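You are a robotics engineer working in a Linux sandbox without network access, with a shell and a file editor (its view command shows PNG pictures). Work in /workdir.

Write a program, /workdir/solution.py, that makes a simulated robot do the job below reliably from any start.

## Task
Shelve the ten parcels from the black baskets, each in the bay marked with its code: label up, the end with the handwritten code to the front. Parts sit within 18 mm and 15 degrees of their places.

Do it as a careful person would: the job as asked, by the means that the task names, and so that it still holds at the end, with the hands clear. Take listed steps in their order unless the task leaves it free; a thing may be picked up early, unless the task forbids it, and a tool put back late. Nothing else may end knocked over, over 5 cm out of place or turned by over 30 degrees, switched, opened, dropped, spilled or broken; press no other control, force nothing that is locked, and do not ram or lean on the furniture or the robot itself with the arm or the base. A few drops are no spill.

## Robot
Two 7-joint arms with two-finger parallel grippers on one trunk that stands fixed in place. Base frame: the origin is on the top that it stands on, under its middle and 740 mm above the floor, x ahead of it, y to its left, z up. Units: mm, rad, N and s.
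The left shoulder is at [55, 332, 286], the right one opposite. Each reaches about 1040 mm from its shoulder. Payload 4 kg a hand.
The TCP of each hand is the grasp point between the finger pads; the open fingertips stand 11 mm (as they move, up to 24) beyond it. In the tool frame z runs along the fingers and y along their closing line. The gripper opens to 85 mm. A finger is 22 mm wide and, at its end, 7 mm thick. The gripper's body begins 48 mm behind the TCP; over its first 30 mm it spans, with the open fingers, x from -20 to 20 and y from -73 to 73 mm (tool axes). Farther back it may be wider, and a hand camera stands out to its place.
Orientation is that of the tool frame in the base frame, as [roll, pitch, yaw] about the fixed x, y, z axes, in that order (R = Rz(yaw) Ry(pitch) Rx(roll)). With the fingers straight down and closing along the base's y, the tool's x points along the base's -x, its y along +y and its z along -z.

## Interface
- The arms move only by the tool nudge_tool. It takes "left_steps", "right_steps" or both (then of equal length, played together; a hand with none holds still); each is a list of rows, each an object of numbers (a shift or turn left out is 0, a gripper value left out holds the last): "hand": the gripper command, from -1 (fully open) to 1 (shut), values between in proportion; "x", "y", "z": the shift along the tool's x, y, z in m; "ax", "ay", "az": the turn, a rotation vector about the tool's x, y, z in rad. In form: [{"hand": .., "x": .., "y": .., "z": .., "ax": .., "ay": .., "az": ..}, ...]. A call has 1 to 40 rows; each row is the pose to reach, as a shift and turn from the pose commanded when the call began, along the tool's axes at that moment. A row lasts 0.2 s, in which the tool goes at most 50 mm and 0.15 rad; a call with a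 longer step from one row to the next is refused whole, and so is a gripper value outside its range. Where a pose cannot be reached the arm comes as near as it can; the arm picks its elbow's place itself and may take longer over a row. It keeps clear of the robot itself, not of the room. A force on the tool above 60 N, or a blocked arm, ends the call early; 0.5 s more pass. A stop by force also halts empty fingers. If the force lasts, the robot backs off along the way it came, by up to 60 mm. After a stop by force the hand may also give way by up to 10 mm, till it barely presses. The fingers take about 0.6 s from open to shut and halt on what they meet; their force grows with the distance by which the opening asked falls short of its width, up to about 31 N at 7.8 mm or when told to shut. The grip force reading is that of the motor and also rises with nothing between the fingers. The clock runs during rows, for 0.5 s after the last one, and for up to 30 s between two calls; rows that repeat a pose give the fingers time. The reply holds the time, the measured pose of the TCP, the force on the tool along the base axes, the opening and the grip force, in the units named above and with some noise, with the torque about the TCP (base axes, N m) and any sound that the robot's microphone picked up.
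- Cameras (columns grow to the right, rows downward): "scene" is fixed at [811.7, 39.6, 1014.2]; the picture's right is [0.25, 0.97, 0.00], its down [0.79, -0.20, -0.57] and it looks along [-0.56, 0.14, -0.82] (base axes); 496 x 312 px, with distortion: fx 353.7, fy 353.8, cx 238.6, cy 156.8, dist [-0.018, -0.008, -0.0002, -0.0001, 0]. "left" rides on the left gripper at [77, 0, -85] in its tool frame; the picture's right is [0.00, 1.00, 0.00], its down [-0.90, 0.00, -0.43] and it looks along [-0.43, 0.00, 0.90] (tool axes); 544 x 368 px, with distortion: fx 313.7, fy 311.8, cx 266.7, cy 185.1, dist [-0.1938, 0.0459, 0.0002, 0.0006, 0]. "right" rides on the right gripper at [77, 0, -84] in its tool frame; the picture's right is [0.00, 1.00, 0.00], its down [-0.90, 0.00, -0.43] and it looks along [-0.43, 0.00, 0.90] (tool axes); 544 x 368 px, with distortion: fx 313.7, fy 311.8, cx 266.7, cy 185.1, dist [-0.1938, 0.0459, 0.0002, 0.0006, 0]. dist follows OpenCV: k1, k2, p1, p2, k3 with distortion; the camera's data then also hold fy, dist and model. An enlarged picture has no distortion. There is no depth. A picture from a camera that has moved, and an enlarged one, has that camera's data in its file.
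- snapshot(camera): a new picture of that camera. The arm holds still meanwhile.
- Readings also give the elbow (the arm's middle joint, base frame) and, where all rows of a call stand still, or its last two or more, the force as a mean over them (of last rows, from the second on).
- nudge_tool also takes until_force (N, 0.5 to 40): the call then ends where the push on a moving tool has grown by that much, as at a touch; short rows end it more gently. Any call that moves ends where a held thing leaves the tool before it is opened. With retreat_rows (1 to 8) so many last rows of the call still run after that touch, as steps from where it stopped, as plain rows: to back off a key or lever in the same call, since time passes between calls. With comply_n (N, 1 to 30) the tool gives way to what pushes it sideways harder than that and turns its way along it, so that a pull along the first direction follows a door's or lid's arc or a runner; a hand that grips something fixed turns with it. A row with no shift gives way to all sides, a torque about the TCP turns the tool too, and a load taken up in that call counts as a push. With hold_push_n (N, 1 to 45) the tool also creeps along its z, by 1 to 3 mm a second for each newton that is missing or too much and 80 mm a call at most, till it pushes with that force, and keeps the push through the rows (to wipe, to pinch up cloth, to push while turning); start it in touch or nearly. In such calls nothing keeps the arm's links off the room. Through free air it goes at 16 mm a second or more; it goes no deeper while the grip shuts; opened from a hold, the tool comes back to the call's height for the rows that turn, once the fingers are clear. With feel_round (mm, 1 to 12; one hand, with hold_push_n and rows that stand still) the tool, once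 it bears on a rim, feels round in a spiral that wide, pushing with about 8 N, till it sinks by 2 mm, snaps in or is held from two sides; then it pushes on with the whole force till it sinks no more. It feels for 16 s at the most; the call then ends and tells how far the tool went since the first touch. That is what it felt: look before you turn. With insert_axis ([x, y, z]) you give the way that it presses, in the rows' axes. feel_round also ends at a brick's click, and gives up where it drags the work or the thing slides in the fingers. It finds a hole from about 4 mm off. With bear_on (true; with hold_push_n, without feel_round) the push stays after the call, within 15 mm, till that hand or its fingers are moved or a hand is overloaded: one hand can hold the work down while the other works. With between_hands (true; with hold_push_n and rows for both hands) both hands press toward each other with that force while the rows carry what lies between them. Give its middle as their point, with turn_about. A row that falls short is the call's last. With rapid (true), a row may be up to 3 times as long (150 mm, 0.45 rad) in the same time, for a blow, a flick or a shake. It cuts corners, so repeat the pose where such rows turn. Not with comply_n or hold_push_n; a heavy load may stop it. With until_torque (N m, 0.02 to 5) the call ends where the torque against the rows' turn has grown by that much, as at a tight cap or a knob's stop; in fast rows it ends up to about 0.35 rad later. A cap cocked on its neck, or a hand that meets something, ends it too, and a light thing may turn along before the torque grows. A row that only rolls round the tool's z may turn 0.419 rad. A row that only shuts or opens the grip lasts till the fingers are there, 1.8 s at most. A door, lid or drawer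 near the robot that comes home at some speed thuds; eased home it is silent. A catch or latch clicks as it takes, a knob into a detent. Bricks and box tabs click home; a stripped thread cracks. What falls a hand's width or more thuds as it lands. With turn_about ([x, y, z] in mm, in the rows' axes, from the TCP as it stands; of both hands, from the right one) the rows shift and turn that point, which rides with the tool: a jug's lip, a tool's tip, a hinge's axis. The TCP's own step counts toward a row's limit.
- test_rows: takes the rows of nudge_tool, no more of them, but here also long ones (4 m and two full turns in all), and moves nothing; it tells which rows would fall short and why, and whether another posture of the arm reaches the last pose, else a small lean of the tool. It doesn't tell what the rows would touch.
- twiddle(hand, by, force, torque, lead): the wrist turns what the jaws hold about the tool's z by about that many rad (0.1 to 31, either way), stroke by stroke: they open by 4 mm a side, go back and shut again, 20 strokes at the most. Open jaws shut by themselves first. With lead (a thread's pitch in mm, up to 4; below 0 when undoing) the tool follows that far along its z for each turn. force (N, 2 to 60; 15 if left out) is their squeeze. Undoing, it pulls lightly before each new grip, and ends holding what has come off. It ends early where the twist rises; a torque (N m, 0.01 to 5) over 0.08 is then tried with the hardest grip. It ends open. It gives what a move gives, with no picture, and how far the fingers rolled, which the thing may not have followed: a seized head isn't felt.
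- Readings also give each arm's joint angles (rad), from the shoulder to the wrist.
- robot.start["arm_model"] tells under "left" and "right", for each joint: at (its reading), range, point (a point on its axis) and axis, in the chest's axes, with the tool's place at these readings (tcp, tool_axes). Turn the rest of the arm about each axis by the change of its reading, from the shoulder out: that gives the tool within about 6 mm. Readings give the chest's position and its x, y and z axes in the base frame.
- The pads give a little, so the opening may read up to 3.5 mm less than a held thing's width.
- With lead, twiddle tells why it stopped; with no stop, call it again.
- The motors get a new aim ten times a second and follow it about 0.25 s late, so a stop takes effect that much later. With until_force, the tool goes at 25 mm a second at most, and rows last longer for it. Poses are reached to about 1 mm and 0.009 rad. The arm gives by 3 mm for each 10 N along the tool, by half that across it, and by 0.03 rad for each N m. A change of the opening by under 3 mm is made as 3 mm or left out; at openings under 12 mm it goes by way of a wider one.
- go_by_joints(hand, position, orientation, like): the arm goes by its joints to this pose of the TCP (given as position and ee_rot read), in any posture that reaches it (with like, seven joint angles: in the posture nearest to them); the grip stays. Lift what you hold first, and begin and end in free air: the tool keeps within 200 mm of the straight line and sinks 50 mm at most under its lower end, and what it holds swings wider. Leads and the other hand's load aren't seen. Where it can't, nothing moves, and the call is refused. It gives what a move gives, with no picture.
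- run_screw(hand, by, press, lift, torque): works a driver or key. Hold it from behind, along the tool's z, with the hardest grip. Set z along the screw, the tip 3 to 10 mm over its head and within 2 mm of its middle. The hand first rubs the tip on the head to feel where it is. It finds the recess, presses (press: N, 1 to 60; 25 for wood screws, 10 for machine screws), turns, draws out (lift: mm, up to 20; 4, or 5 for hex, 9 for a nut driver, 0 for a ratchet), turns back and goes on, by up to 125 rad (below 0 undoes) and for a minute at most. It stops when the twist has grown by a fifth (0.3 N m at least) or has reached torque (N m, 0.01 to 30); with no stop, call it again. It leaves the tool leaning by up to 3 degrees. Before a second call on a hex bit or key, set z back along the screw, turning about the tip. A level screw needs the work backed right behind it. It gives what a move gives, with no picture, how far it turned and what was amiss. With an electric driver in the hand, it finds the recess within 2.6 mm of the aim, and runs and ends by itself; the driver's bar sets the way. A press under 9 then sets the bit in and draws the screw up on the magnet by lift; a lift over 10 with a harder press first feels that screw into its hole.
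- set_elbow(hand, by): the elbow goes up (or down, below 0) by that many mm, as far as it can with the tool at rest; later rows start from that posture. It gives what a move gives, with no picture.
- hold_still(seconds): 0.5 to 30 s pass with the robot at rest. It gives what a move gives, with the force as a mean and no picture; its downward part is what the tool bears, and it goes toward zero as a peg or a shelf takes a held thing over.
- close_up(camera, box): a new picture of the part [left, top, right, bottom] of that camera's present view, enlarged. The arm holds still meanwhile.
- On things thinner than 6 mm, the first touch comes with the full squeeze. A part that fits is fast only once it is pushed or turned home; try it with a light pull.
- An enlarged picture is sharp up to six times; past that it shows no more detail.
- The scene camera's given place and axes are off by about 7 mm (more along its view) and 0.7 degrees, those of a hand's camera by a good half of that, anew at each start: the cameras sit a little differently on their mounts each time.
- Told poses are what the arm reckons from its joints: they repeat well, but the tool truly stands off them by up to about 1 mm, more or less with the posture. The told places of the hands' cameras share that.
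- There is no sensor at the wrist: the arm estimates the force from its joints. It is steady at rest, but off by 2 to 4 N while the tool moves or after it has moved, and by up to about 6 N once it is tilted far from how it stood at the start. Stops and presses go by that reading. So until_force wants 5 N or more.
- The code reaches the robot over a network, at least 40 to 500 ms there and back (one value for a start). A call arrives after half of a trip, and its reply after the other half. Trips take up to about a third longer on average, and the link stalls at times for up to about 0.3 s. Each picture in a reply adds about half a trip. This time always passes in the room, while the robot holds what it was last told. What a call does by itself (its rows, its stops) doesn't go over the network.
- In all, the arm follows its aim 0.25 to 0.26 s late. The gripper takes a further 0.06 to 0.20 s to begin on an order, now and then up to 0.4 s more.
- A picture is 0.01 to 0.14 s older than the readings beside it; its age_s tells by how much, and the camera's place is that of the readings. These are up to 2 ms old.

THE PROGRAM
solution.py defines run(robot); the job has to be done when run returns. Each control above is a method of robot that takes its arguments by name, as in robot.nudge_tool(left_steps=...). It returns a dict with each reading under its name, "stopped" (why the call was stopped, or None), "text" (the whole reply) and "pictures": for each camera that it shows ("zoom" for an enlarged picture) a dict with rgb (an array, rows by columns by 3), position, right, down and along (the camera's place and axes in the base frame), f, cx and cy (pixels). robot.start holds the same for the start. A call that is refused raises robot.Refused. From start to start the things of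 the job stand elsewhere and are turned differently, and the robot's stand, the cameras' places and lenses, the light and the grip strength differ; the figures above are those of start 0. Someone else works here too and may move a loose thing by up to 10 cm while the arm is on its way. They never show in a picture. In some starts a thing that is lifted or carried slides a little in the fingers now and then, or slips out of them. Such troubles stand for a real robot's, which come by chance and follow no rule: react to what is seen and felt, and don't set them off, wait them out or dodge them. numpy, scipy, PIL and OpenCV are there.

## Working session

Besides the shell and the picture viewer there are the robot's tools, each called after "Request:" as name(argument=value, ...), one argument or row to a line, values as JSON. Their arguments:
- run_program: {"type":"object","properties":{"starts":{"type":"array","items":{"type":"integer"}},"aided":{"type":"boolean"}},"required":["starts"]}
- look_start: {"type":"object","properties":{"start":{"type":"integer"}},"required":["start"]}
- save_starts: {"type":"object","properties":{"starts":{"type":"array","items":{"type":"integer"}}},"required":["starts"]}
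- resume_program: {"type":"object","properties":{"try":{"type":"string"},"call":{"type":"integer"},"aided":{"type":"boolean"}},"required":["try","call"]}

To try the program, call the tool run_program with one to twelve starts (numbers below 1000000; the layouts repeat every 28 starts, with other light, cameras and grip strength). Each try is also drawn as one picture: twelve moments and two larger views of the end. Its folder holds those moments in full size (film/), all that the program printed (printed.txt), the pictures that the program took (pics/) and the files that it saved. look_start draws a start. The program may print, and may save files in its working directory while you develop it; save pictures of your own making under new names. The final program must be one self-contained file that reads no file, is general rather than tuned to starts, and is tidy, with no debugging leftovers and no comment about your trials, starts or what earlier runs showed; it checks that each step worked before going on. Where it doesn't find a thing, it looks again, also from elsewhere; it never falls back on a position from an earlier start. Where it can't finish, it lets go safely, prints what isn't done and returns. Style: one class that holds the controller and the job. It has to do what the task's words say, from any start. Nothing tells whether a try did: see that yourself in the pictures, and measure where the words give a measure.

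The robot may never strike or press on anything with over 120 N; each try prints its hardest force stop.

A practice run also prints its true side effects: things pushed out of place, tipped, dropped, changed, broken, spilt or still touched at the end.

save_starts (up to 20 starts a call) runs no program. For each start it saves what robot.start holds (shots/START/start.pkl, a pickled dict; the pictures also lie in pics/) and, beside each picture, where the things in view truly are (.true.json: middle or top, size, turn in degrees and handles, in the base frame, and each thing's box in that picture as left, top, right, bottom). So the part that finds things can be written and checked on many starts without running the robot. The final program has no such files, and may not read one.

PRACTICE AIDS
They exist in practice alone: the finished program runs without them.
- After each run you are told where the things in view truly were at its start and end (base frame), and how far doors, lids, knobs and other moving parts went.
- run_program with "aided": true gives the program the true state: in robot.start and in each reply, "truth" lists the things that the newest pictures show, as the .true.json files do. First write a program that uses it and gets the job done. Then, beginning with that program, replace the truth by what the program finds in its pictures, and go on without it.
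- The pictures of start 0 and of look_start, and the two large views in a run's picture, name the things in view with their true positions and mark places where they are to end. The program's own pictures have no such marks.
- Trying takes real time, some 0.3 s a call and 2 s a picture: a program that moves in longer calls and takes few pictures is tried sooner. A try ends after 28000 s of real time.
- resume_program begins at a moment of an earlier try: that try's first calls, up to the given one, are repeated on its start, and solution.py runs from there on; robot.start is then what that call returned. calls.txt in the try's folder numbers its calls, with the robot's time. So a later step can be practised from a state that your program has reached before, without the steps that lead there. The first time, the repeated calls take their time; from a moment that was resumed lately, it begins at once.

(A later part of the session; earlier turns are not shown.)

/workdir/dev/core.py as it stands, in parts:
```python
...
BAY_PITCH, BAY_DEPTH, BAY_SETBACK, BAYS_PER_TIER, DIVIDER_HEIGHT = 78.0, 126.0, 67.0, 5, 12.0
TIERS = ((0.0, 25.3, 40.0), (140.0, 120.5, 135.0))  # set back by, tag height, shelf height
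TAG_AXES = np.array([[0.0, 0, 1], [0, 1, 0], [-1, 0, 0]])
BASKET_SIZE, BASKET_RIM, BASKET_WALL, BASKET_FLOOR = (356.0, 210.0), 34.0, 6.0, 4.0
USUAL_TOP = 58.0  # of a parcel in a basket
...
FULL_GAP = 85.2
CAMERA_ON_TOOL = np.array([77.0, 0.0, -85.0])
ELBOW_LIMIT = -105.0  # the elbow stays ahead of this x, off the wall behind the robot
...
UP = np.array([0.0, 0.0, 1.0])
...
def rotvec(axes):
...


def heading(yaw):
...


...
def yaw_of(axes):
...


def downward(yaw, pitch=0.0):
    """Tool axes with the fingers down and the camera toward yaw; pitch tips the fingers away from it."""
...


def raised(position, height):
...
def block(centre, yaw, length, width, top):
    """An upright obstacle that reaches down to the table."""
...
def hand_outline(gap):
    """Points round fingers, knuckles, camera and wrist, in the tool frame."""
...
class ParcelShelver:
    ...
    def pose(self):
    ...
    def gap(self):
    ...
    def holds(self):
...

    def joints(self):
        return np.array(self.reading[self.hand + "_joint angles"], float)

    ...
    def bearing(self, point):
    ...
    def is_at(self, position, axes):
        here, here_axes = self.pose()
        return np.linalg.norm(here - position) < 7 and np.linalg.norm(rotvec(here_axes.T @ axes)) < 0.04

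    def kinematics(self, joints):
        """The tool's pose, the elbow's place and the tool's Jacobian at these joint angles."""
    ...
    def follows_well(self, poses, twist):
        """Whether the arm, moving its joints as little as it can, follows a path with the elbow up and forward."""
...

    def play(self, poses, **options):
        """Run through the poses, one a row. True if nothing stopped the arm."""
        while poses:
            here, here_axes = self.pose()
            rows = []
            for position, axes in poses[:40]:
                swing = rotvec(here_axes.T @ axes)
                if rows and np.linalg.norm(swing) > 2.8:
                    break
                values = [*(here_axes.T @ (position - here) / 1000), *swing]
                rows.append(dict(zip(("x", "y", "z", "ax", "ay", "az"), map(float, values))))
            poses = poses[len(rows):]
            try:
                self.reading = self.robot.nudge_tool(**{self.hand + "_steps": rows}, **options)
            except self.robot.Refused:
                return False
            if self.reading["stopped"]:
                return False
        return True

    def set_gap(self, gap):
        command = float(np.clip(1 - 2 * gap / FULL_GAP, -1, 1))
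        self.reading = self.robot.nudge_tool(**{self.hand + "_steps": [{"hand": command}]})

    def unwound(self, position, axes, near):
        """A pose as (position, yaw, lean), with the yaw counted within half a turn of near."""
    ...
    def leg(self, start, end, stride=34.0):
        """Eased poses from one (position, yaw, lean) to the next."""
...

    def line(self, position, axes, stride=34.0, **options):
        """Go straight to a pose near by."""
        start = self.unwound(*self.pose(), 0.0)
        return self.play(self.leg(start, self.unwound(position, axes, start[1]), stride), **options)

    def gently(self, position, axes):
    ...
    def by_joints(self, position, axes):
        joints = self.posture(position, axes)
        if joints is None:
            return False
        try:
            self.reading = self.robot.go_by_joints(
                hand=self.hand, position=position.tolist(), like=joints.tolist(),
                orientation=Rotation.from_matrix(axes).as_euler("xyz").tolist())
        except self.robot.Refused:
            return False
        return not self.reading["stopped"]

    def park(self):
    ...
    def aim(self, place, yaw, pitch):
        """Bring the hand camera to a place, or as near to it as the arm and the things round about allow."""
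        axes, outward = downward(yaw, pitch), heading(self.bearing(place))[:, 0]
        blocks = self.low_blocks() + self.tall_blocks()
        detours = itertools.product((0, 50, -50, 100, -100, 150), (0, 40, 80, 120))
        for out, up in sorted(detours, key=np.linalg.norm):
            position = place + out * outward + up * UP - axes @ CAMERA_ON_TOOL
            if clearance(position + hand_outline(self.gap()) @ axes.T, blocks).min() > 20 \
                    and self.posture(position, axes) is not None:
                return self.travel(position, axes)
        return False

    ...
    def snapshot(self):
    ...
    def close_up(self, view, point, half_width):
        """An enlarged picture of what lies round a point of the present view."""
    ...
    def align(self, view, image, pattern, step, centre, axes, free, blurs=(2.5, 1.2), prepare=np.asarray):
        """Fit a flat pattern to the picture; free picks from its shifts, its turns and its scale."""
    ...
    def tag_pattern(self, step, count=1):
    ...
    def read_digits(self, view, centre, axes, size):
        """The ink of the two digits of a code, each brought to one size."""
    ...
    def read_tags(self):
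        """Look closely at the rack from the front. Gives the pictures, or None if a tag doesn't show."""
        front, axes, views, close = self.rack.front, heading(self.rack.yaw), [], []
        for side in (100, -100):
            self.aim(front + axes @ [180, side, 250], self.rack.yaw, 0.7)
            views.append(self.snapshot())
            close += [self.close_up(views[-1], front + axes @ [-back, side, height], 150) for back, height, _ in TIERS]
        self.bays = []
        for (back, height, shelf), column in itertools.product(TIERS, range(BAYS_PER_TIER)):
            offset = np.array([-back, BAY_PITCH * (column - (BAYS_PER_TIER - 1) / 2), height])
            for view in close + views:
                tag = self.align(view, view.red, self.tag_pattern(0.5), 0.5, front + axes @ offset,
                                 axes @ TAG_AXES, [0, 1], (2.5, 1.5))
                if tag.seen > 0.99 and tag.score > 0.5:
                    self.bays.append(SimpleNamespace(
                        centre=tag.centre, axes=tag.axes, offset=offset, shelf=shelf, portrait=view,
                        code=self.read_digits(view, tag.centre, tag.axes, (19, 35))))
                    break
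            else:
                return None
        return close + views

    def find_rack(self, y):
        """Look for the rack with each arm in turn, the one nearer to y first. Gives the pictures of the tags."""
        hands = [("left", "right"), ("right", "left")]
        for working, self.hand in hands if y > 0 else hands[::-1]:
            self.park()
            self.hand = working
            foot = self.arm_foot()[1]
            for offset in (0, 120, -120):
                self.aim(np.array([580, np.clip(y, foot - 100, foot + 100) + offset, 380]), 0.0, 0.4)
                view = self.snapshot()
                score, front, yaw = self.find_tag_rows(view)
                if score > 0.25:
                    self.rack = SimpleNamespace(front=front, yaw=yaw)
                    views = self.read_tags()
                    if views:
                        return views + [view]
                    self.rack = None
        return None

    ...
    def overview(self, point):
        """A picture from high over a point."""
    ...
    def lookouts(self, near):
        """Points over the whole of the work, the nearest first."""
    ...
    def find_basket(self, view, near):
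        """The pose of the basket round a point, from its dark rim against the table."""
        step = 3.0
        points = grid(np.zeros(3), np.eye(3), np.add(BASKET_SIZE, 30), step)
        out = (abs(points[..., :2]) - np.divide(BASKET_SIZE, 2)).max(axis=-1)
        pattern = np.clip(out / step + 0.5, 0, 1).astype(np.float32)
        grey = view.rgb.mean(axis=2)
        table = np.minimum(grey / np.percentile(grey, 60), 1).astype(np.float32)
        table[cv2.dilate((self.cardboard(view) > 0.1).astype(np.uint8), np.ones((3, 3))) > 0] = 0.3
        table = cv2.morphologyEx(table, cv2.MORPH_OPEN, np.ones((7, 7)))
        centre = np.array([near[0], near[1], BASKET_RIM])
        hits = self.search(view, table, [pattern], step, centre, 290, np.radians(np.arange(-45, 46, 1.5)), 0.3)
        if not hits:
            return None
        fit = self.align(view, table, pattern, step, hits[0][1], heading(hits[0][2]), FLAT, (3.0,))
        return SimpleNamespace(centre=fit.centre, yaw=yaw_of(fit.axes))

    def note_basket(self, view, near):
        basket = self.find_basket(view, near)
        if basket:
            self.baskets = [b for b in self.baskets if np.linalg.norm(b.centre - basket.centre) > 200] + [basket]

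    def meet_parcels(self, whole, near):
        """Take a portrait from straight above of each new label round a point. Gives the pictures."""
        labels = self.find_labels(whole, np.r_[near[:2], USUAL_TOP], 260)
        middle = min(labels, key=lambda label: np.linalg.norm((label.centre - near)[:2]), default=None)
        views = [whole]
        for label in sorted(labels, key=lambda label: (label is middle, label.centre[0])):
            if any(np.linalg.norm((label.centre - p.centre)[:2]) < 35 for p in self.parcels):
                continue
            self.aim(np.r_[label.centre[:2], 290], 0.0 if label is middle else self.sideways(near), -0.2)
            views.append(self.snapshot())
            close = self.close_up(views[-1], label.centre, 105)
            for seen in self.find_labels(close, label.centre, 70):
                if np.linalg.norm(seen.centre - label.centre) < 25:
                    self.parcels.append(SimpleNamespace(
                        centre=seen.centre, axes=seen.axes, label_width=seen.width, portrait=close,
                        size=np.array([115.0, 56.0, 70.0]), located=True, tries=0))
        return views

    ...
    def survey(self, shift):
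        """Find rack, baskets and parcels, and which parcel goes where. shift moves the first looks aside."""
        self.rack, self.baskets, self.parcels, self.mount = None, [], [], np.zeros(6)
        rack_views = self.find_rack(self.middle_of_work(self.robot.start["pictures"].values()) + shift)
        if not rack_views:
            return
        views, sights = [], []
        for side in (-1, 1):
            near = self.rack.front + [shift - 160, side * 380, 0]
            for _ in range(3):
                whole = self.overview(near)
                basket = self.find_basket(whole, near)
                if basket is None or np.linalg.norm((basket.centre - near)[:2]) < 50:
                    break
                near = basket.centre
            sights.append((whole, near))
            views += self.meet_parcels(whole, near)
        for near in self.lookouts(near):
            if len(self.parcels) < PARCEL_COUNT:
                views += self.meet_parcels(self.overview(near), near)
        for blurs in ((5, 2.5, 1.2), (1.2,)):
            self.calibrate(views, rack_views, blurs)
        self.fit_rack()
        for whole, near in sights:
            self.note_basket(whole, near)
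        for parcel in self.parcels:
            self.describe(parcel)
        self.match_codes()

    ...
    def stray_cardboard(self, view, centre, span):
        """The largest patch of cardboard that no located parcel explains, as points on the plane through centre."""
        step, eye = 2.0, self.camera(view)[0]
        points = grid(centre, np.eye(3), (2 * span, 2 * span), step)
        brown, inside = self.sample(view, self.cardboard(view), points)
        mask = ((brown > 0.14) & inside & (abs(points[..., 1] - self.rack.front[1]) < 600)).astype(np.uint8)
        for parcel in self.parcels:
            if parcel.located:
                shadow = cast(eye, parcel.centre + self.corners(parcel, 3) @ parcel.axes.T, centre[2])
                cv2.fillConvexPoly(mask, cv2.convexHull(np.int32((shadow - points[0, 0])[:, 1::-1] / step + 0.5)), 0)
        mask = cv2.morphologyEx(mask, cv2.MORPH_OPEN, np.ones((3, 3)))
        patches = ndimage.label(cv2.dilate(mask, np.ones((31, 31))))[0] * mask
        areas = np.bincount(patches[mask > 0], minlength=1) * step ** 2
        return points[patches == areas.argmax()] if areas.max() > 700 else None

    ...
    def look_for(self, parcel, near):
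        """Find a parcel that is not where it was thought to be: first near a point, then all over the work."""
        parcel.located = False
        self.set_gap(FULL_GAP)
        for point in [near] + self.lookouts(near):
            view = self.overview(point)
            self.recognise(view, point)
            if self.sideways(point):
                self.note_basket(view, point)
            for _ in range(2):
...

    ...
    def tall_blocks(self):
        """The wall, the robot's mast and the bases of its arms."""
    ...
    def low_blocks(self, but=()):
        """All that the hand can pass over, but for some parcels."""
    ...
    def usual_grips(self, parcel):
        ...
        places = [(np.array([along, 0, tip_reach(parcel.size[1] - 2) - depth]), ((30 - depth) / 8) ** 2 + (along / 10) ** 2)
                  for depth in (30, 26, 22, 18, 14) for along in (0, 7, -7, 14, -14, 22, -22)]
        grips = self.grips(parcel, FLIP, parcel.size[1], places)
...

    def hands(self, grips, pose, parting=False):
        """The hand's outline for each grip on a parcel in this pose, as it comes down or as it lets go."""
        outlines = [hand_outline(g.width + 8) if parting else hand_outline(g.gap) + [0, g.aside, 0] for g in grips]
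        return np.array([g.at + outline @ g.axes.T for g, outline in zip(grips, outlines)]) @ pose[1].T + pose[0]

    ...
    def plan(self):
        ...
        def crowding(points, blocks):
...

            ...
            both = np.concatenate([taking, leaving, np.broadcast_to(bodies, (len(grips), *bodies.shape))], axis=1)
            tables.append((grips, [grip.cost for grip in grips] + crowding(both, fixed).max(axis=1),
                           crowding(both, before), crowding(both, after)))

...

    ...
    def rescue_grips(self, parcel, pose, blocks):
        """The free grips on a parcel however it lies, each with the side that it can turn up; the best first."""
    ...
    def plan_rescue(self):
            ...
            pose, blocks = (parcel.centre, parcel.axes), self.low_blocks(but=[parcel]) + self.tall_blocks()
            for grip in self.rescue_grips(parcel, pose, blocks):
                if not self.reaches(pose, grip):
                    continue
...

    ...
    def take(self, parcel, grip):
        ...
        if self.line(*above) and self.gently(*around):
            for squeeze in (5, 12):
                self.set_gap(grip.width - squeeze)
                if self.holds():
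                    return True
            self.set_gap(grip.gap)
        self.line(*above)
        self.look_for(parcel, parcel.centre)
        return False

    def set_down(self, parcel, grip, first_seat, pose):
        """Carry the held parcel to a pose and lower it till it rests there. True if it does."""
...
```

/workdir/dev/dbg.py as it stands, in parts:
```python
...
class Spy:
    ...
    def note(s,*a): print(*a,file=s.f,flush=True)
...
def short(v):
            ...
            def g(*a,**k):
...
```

```bash
cd /workdir && cat > tmp/p1.py <<'E'
s=open('dev/core.py').read()
def rep(a,b):
    global s
    assert s.count(a)==1,(s.count(a),a)
    s=s.replace(a,b)

rep('''    def line(self, position, axes, stride=34.0, **options):
        """Go straight to a pose near by."""
        start = self.unwound(*self.pose(), 0.0)
        return self.play(self.leg(start, self.unwound(position, axes, start[1]), stride), **options)
''','''    def straight(self, position, axes, stride=34.0):
        start = self.unwound(*self.pose(), 0.0)
        return self.leg(start, self.unwound(position, axes, start[1]), stride)

    def line(self, position, axes, stride=34.0, **options):
        """Go straight to a pose near by."""
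        return self.play(self.straight(position, axes, stride), **options)

    def rise(self, height):
        """Go straight up; where that would swing the elbow back, put the elbow up on the way."""
        here, axes = self.pose()
        if not self.follows_well(self.straight(raised(here, height), axes), 2.0):
            if not self.line(raised(here, min(height, here[2] + 70)), axes):
                return False
            self.command("set_elbow", hand=self.hand, by=100)
        return self.line(raised(here, height), axes)
''')
rep('''    def play(self, poses, **options):''','''    def command(self, name, **arguments):
        """Give the robot an order. True if it was neither refused nor stopped."""
        try:
            self.reading = getattr(self.robot, name)(**arguments)
        except self.robot.Refused:
            return False
        return not self.reading["stopped"]

    def play(self, poses, **options):''')
rep('''            try:
                self.reading = self.robot.nudge_tool(**{self.hand + "_steps": rows}, **options)
            except self.robot.Refused:
                return False
            if self.reading["stopped"]:
                return False
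''','''            if not self.command("nudge_tool", **{self.hand + "_steps": rows}, **options):
                return False
''')
rep('''        command = float(np.clip(1 - 2 * gap / FULL_GAP, -1, 1))
        self.reading = self.robot.nudge_tool(**{self.hand + "_steps": [{"hand": command}]})
''','''        self.command("nudge_tool", **{self.hand + "_steps": [{"hand": float(np.clip(1 - 2 * gap / FULL_GAP, -1, 1))}]})
''')
rep('''        here, here_axes = self.pose()
        if here[2] < height - 2 and not self.line(raised(here, height), here_axes):
            return False
''','''        here = self.pose()[0]
        if here[2] < height - 2 and not self.rise(height):
            return False
''')
rep('''        if joints is None:
            return False
        try:
            self.reading = self.robot.go_by_joints(
                hand=self.hand, position=position.tolist(), like=joints.tolist(),
                orientation=Rotation.from_matrix(axes).as_euler("xyz").tolist())
        except self.robot.Refused:
            return False
        return not self.reading["stopped"]
''','''        return joints is not None and self.command(
            "go_by_joints", hand=self.hand, position=position.tolist(), like=joints.tolist(),
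            orientation=Rotation.from_matrix(axes).as_euler("xyz").tolist())
''')
rep('''        """Bring the hand camera to a place, or as near to it as the arm and the things round about allow."""
        axes, outward = downward(yaw, pitch), heading(self.bearing(place))[:, 0]
        blocks = self.low_blocks() + self.tall_blocks()
        detours = itertools.product((0, 50, -50, 100, -100, 150), (0, 40, 80, 120))
        for out, up in sorted(detours, key=np.linalg.norm):
            position = place + out * outward + up * UP - axes @ CAMERA_ON_TOOL
''','''        """Bring the hand camera to a place, or as near to it as can be, still looking at the same spot."""
        outward, blocks = heading(self.bearing(place))[:, 0], self.low_blocks() + self.tall_blocks()
        spot = (place[2] - USUAL_TOP) * np.array([np.tan(pitch + CAMERA_TILT), 0, 1])
        detours = itertools.product((0, 25, -25, 50, -50, 100, -100, 150), (0, 40, 80, 120))
        for out, up in sorted(detours, key=np.linalg.norm):
            detour = out * outward + up * UP
            axes = downward(yaw, np.arctan2(*(spot + detour @ heading(yaw))[::2]) - CAMERA_TILT)
            position = place + detour - axes @ CAMERA_ON_TOOL
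''')
rep('''CAMERA_ON_TOOL = np.array([77.0, 0.0, -85.0])''','''CAMERA_ON_TOOL, CAMERA_TILT = np.array([77.0, 0.0, -85.0]), 0.444''')
a=s.index('        front, axes, views, close = self.rack.front');b=s.index('    def find_rack(self, y):')
s=s[:a]+'''        front, axes, views, close = self.rack.front, heading(self.rack.yaw), [], []
        for ahead, side in ((180, 100), (180, -100), (150, 160), (150, -160), (130, 0)):
            self.aim(front + axes @ [ahead, side, 250], self.rack.yaw, 0.25 + ahead / 400)
            views.append(self.snapshot())
            close += [self.close_up(views[-1], front + axes @ [-back, side, height], 150) for back, height, _ in TIERS]
            self.bays = [self.find_bay(close + views, *place) for place in itertools.product(TIERS, range(BAYS_PER_TIER))]
            if len(views) > 1 and all(self.bays):
                return close + views
        return None

    def find_bay(self, views, tier, column):
        """A bay with its tag's place and code, from the first picture that shows the tag; or None."""
        (back, height, shelf), axes = tier, heading(self.rack.yaw)
        offset = np.array([-back, BAY_PITCH * (column - (BAYS_PER_TIER - 1) / 2), height])
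        for view in views:
            tag = self.align(view, view.red, self.tag_pattern(0.5), 0.5, self.rack.front + axes @ offset,
                             axes @ TAG_AXES, [0, 1], (2.5, 1.5))
            if tag.seen > 0.99 and tag.score > 0.5:
                return SimpleNamespace(centre=tag.centre, axes=tag.axes, offset=offset, shelf=shelf, portrait=view,
                                       code=self.read_digits(view, tag.centre, tag.axes, (19, 35)))
        return None

'''+s[b:]
rep('''        return SimpleNamespace(centre=fit.centre, yaw=yaw_of(fit.axes))

    def note_basket(self, view, near):
        basket = self.find_basket(view, near)
        if basket:
            self.baskets = [b for b in self.baskets if np.linalg.norm(b.centre - basket.centre) > 200] + [basket]
''','''        return SimpleNamespace(centre=fit.centre, yaw=yaw_of(fit.axes), sure=fit.score > 0.58)

    def note_basket(self, view, near):
        """Keep a basket's pose; a doubtful one never takes the place of one that is known."""
        basket = self.find_basket(view, near)
        if basket:
            others = [b for b in self.baskets if np.linalg.norm(b.centre - basket.centre) > 300]
            if basket.sure or len(others) == len(self.baskets) < 2:
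                self.baskets = others + [basket]
''')
rep('''            for _ in range(3):
                whole = self.overview(near)
                basket = self.find_basket(whole, near)
                if basket is None or np.linalg.norm((basket.centre - near)[:2]) < 50:
''','''            for _ in range(4):
                whole = self.overview(near)
                basket = self.find_basket(whole, near)
                if basket is None or basket.sure and np.linalg.norm((basket.centre - near)[:2]) < 50:
''')
rep('''size=np.array([115.0, 56.0, 70.0]), located=True, tries=0))''','''size=np.array([115.0, 56.0, 70.0]), located=True, tries=0, shunned=[]))''')
rep('''        for point in [near] + self.lookouts(near):
''','''        first = next((b.centre for b in self.baskets
                      if all(abs((near - b.centre) @ heading(b.yaw))[:2] < np.divide(BASKET_SIZE, 2))), near)
        for point in [first] + self.lookouts(near):
''')
rep('''for depth in (30, 26, 22, 18, 14) for along''','''for depth in (30, 26, 22, 18, 14, 10) for along''')
rep('''        """The hand's outline for each grip on a parcel in this pose, as it comes down or as it lets go."""
        outlines = [hand_outline(g.width + 8) if parting else hand_outline(g.gap) + [0, g.aside, 0] for g in grips]
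''','''        """The hand's outline for each grip on a parcel in this pose, as it comes down and shuts or as it lets go."""
        outlines = [hand_outline(g.width + 8) if parting
                    else np.vstack([hand_outline(g.gap) + [0, g.aside, 0], hand_outline(g.width)[:24]]) for g in grips]
''')
rep('''            tables.append((grips, [grip.cost for grip in grips] + crowding(both, fixed).max(axis=1),
''','''            tables.append((grips, [grip.cost for grip in grips] + crowding(both, fixed + parcel.shunned).max(axis=1),
''')
rep('''            for grip in self.rescue_grips(parcel, pose, blocks):
''','''            for grip in self.rescue_grips(parcel, pose, blocks + parcel.shunned):
''')
rep('''            for squeeze in (5, 12):
                self.set_gap(grip.width - squeeze)
                if self.holds():
                    return True
            self.set_gap(grip.gap)
''','''            for squeeze in (5, 12):
                if not self.holds():
                    self.set_gap(grip.width - squeeze)
            if self.holds() and (self.gap() < grip.width + 2.2 or self.lowest_tip() > BASKET_RIM):
                return True
            if self.holds():
                # More than the parcel is in the jaws, perhaps a basket's wall: next time stay over its rim.
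                parcel.shunned = [block(parcel.centre, 0, 400, 400, BASKET_RIM + 1)]
            self.set_gap(grip.gap)
''')
rep('''    def joints(self):''','''    def lowest_tip(self):
        position, axes = self.pose()
        return position[2] + (hand_outline(self.gap()) @ axes[2]).min()

    def joints(self):''')
open('dev/core.py','w').write(s)
E
python3 tmp/p1.py && python3 -c "
import sys;sys.path.insert(0,'dev');import core"; sed -n 268,300p runs/016_start16/trace.txt | cut -c1-130
```

```text
plan -> (P4-1[137.1, -134.6, 59.9]R[0.0, 0.0, 81.4] {at=[0.0, 0.0, -8.1] axes=R[180.0, 0.0, 0.0] width=47.14 gap=67.14 aside=0 cos
  #190 t390 nudge n5 [357.8, 93.7, 261.3] q [0.0, 0.3, -0.9, 1.7, 0.3, 1.2, -1.0] ex 192.0 gap 64.0 0.1 F [0.2, 1.1, -0.6] 
  #191 t397 go_by n0 [137.1, -134.6, 260.8] q [1.5, 0.4, 0.2, 1.5, -0.1, 1.3, -2.8] ex 73.8 gap 64.0 0.1 F [1.3, 0.5, -1.0] 
  #192 t399 nudge n6 [137.7, -135.0, 101.3] q [1.5, 0.6, 0.2, 1.7, -0.1, 0.8, -2.7] ex 81.0 gap 64.0 0.0 F [0.5, -0.1, 0.2] 
swing -> True 
  #193 t400 nudge n1 [137.5, -135.0, 101.8] q [1.5, 0.6, 0.2, 1.7, -0.1, 0.8, -2.7] ex 81.0 gap 67.2 0.0 F [0.5, -0.5, 0.3] 
  #194 snapshot
refresh P4-1[137.1, -134.6, 59.9]R[0.0, 0.0, 81.4] -> False 
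  #195 t402 nudge n1 [137.5, -135.0, 101.8] q [1.5, 0.6, 0.2, 1.7, -0.1, 0.8, -2.7] ex 81.0 gap 85.2 0.1 F [0.4, -0.4, 0.3] 
  #196 t409 nudge n27 [137.4, -95.0, 309.0] q [1.0, 0.2, -0.4, 1.7, 0.1, 1.1, -0.2] ex 100.0 gap 85.2 0.1 F [-0.5, 1.0, -0.6] 
  #197 t410 nudge n3 [136.6, -90.2, 328.5] q [0.9, 0.1, -0.5, 1.7, 0.0, 1.1, 0.2] ex 96.9 gap 85.2 0.0 F [0.1, 1.0, 0.6] 
  #198 snapshot
find_basket view -> None 
stray_cardboard view -> None 
  #199 t417 nudge n4 [130.3, -6.5, 328.9] q [0.8, -0.1, -0.4, 1.9, -0.1, 1.1, 0.4] ex 39.9 gap 85.2 0.1 F [0.1, 0.0, 0.7] 
  #200 snapshot
find_basket view -> None 
stray_cardboard view -> None 
  #201 t425 nudge n7 [128.6, -206.4, 326.5] q [1.1, 0.4, -0.5, 1.3, 0.2, 1.2, -0.0] ex 139.9 gap 85.2 0.1 F [1.5, 2.6, -0.8] 
  #202 snapshot
find_basket view -> None 
stray_cardboard view -> None 
  #203 t433 nudge n10 [340.4, -6.4, 331.1] q [0.4, 0.2, -0.4, 1.6, -0.1, 1.2, 0.8] ex 138.8 gap 85.2 0.1 F [0.8, 0.4, 0.9] 
  #204 snapshot
find_basket view -> None 
stray_cardboard view -> arr229 
  #205 t442 nudge n15 [471.2, 51.0, 329.1] q [0.6, 0.3, -0.1, 1.4, 0.2, 1.2, -0.8] ex 166.1 gap 85.2 0.1 F [0.2, 0.4, -1.3] 
  #206 snapshot
stray_cardboard view -> arr309 
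  #207 t449 nudge n6 [591.0, 135.5, 328.3] q [0.4, 0.4, 0.0, 1.2, 0.1, 1.2, -0.4] ex 229.1 gap 85.2 0.0 F [-0.4, -0.8, 0.3] 
  #208 snapshot
  #209 t461 nudge n28 [617.1, 126.3, 177.4] q [0.1, 0.8, -0.5, 1.2, 0.5, 1.2, 2.0] ex 354.9 gap 85.2 0.0 F [1.6, 0.6, -0.8] 
  #210 snapshot
```

```bash
cd /workdir && python3 - <<'E'
s=open('dev/core.py').read()
a='''        mask = ((brown > 0.14) & inside & (abs(points[..., 1] - self.rack.front[1]) < 600)).astype(np.uint8)
'''
b='''        ahead, aside, _ = np.moveaxis(points - self.rack.front, -1, 0)
        mask = ((brown > 0.14) & inside & (ahead < 90) & (abs(aside) < 600)).astype(np.uint8)
'''
assert a in s;open('dev/core.py','w').write(s.replace(a,b))
E
cat > dev/sab_drop.py <<'E'

def sabotage(job,spy):
    rng=np.random.default_rng(int(spy.start['pictures']['scene']['rgb'].sum())%100000)
    play=job.play;done=[]
    def p(poses,**o):
        n=sum(q.tries for q in job.parcels)
        if len(job.load) and job.holds() and len(poses)>14 and not o and n not in done:
            done.append(n)
            cur=[q for q in job.parcels if not q.located]
            if cur and cur[-1].tries==1 and rng.random()<0.5:
                k=int(rng.integers(7,min(len(poses)-3,17)))
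                here,ha=job.pose();rows=[]
                for pos,ax in poses[:k+1]:
                    rows.append(dict(zip(("x","y","z","ax","ay","az"),map(float,[*(ha.T@(pos-here)/1000),*rotvec(ha.T@ax)]))))
                for r in rows[-2:]: r['hand']=float(1-2*(job.gap()+8)/FULL_GAP)
                job.command('nudge_tool',**{job.hand+'_steps':rows})
                spy.note('SAB drop',cur[-1].name,'row',k,short(poses[k-1][0]));return False
        return play(poses,**o)
    job.play=p
E
cat dev/core.py dev/dbg.py dev/sab_drop.py > solution.py
```

```text
(no output)
```

Request:
run_program(
  starts=[24,26,16,20],
)

```text
start 24: the program ran to its end; ended at 620 s after 285 calls; force stops 0; side effects: coded was dropped, not set down; coded was dropped, not set down; coded was dropped, not set down; picture: runs/019_start24/film.png
truly, at the start (base frame, mm): coded parcel middle [407.0, -151.0, 35.0], turned 99.0 degrees; coded parcel middle [399.0, -59.0, 28.0], turned -86.0 degrees; coded parcel middle [289.0, -123.0, 39.0], turned -170.0 degrees; coded parcel middle [182.0, -182.0, 32.0], turned -79.0 degrees; coded parcel middle [170.0, -90.0, 27.0], turned 95.0 degrees; coded parcel middle [286.0, 586.0, 37.0], turned -83.0 degrees; coded parcel middle [279.0, 679.0, 33.0], turned 91.0 degrees; coded parcel middle [166.0, 621.0, 30.0], turned 8.0 degrees; coded parcel middle [57.0, 566.0, 36.0], turned 98.0 degrees; coded parcel middle [47.0, 659.0, 26.0], turned -89.0 degrees; sorting basket middle [289.0, -121.0, 17.0], turned 97.0 degrees
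truly, at the end (base frame, mm): coded parcel middle [216.0, 250.0, 166.0], turned 88.0 degrees; coded parcel middle [357.0, 406.0, 64.0], turned 91.0 degrees; coded parcel middle [356.0, 172.0, 75.0], turned 89.0 degrees; coded parcel middle [218.0, 94.0, 163.0], turned 89.0 degrees; coded parcel middle [356.0, 250.0, 63.0], turned 90.0 degrees; coded parcel middle [217.0, 406.0, 168.0], turned 90.0 degrees; coded parcel middle [358.0, 94.0, 69.0], turned 88.0 degrees; coded parcel middle [214.0, 172.0, 161.0], turned 90.0 degrees; coded parcel middle [358.0, 328.0, 72.0], turned 90.0 degrees; coded parcel middle [219.0, 328.0, 157.0], turned 90.0 degrees; sorting basket middle [166.0, 622.0, 17.0], turned 95.0 degrees; label feeder middle [194.0, -925.0, 38.0], turned 90.0 degrees
tries 15

start 26: the program ran to its end; ended at 552 s after 300 calls; force stops 0; side effects: coded was dropped, not set down; coded was dropped, not set down; coded was dropped, not set down; picture: runs/019_start26/film.png
truly, at the start (base frame, mm): coded parcel middle [403.0, -115.0, 35.0], turned 92.0 degrees; coded parcel middle [398.0, -41.0, 28.0], turned -89.0 degrees; coded parcel middle [285.0, -99.0, 39.0], turned -173.0 degrees; coded parcel middle [176.0, -152.0, 32.0], turned -82.0 degrees; coded parcel middle [168.0, -59.0, 27.0], turned 92.0 degrees; coded parcel middle [346.0, 627.0, 37.0], turned -72.0 degrees; coded parcel middle [322.0, 717.0, 33.0], turned 102.0 degrees; coded parcel middle [235.0, 647.0, 30.0], turned -163.0 degrees; coded parcel middle [124.0, 566.0, 36.0], turned 109.0 degrees; coded parcel middle [98.0, 655.0, 26.0], turned -78.0 degrees; sorting basket middle [221.0, 641.0, 17.0], turned 106.0 degrees; sorting basket middle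 [285.0, -97.0, 17.0], turned 94.0 degrees
truly, at the end (base frame, mm): coded parcel middle [217.0, 250.0, 166.0], turned 89.0 degrees; coded parcel middle [358.0, 405.0, 64.0], turned 90.0 degrees; coded parcel middle [357.0, 171.0, 75.0], turned 89.0 degrees; coded parcel middle [219.0, 94.0, 163.0], turned 89.0 degrees; coded parcel middle [356.0, 249.0, 63.0], turned 92.0 degrees; coded parcel middle [217.0, 406.0, 168.0], turned 90.0 degrees; coded parcel middle [358.0, 94.0, 69.0], turned 88.0 degrees; coded parcel middle [216.0, 172.0, 161.0], turned 91.0 degrees; coded parcel middle [358.0, 328.0, 72.0], turned 90.0 degrees; coded parcel middle [219.0, 328.0, 157.0], turned 89.0 degrees; sorting basket middle [221.0, 641.0, 17.0], turned 106.0 degrees; label feeder middle [194.0, -925.0, 38.0], turned 90.0 degrees
tries 17

start 16: the program ran to its end; ended at 1326 s after 554 calls; force stops 0; side effects: coded was dropped, not set down; coded was dropped, not set down; coded was dropped, not set down; coded was dropped, not set down; coded was dropped, not set down; picture: runs/019_start16/film.png
truly, at the start (base frame, mm): coded parcel middle [381.0, -141.0, 35.0], turned 91.0 degrees; coded parcel middle [385.0, -48.0, 28.0], turned -94.0 degrees; coded parcel middle [267.0, -96.0, 39.0], turned -178.0 degrees; coded parcel middle [137.0, -134.0, 32.0], turned 169.0 degrees; coded parcel middle [154.0, -46.0, 27.0], turned 87.0 degrees; coded parcel middle [301.0, 544.0, 37.0], turned -104.0 degrees; coded parcel middle [329.0, 633.0, 33.0], turned 70.0 degrees; coded parcel middle [202.0, 620.0, 30.0], turned -13.0 degrees; coded parcel middle [81.0, 609.0, 36.0], turned 77.0 degrees; coded parcel middle [105.0, 699.0, 26.0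], turned -110.0 degrees; sorting basket middle [267.0, -94.0, 17.0], turned 89.0 degrees; sorting basket middle [203.0, 622.0, 17.0], turned 74.0 degrees
truly, at the end (base frame, mm): coded parcel middle [215.0, 250.0, 166.0], turned 88.0 degrees; coded parcel middle [359.0, 405.0, 64.0], turned 91.0 degrees; coded parcel middle [357.0, 172.0, 75.0], turned 90.0 degrees; coded parcel middle [100.0, 44.0, 49.0], turned -152.0 degrees; coded parcel middle [355.0, 249.0, 63.0], turned 91.0 degrees; coded parcel middle [217.0, 406.0, 168.0], turned 90.0 degrees; coded parcel middle [358.0, 94.0, 69.0], turned 88.0 degrees; coded parcel middle [216.0, 171.0, 161.0], turned 91.0 degrees; coded parcel middle [357.0, 328.0, 72.0], turned 90.0 degrees; coded parcel middle [218.0, 327.0, 157.0], turned 90.0 degrees; sorting basket middle [203.0, 621.0, 17.0], turned 74.0 degrees; label feeder middle [194.0, -925.0, 38.0], turned 90.0 degrees
Not done: 1 of the 10 parcels are not in their bays.
tries 24

start 20: the program ran to its end; ended at 1422 s after 565 calls; force stops 0; side effects: coded was dropped, not set down; coded was dropped, not set down; coded was dropped, not set down; coded was dropped, not set down; coded was dropped, not set down; picture: runs/019_start20/film.png
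truly, at the start (base frame, mm): coded parcel middle [314.0, -637.0, 35.0], turned 95.0 degrees; coded parcel middle [311.0, -544.0, 28.0], turned -90.0 degrees; coded parcel middle [197.0, -601.0, 39.0], turned -174.0 degrees; coded parcel middle [87.0, -652.0, 32.0], turned -83.0 degrees; coded parcel middle [81.0, -559.0, 27.0], turned 91.0 degrees; coded parcel middle [385.0, 59.0, 37.0], turned -91.0 degrees; coded parcel middle [391.0, 151.0, 33.0], turned 83.0 degrees; coded parcel middle [271.0, 109.0, 30.0], turned 0.0 degrees; coded parcel middle [155.0, 71.0, 36.0], turned 90.0 degrees; coded parcel middle [158.0, 164.0, 26.0], turned -97.0 degrees; sorting basket middle [197.0, -599.0, 17.0], turned 93.0 degrees; sorting basket middle [271.0, 111.0, 17.0], turned 87.0 degrees
truly, at the end (base frame, mm): coded parcel middle [216.0, -250.0, 166.0], turned 89.0 degrees; coded parcel middle [314.0, -476.0, 55.0], turned -82.0 degrees; coded parcel middle [359.0, -328.0, 75.0], turned 89.0 degrees; coded parcel middle [219.0, -407.0, 163.0], turned 88.0 degrees; coded parcel middle [358.0, -250.0, 63.0], turned 91.0 degrees; coded parcel middle [375.0, 49.0, 40.0], turned -86.0 degrees; coded parcel middle [359.0, -406.0, 69.0], turned 88.0 degrees; coded parcel middle [217.0, -328.0, 161.0], turned 91.0 degrees; coded parcel middle [358.0, -172.0, 72.0], turned 90.0 degrees; coded parcel middle [219.0, -172.0, 157.0], turned 90.0 degrees; sorting basket middle [197.0, -599.0, 17.0], turned 93.0 degrees
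Not done: 2 of the 10 parcels are not in their bays.
tries 38
```

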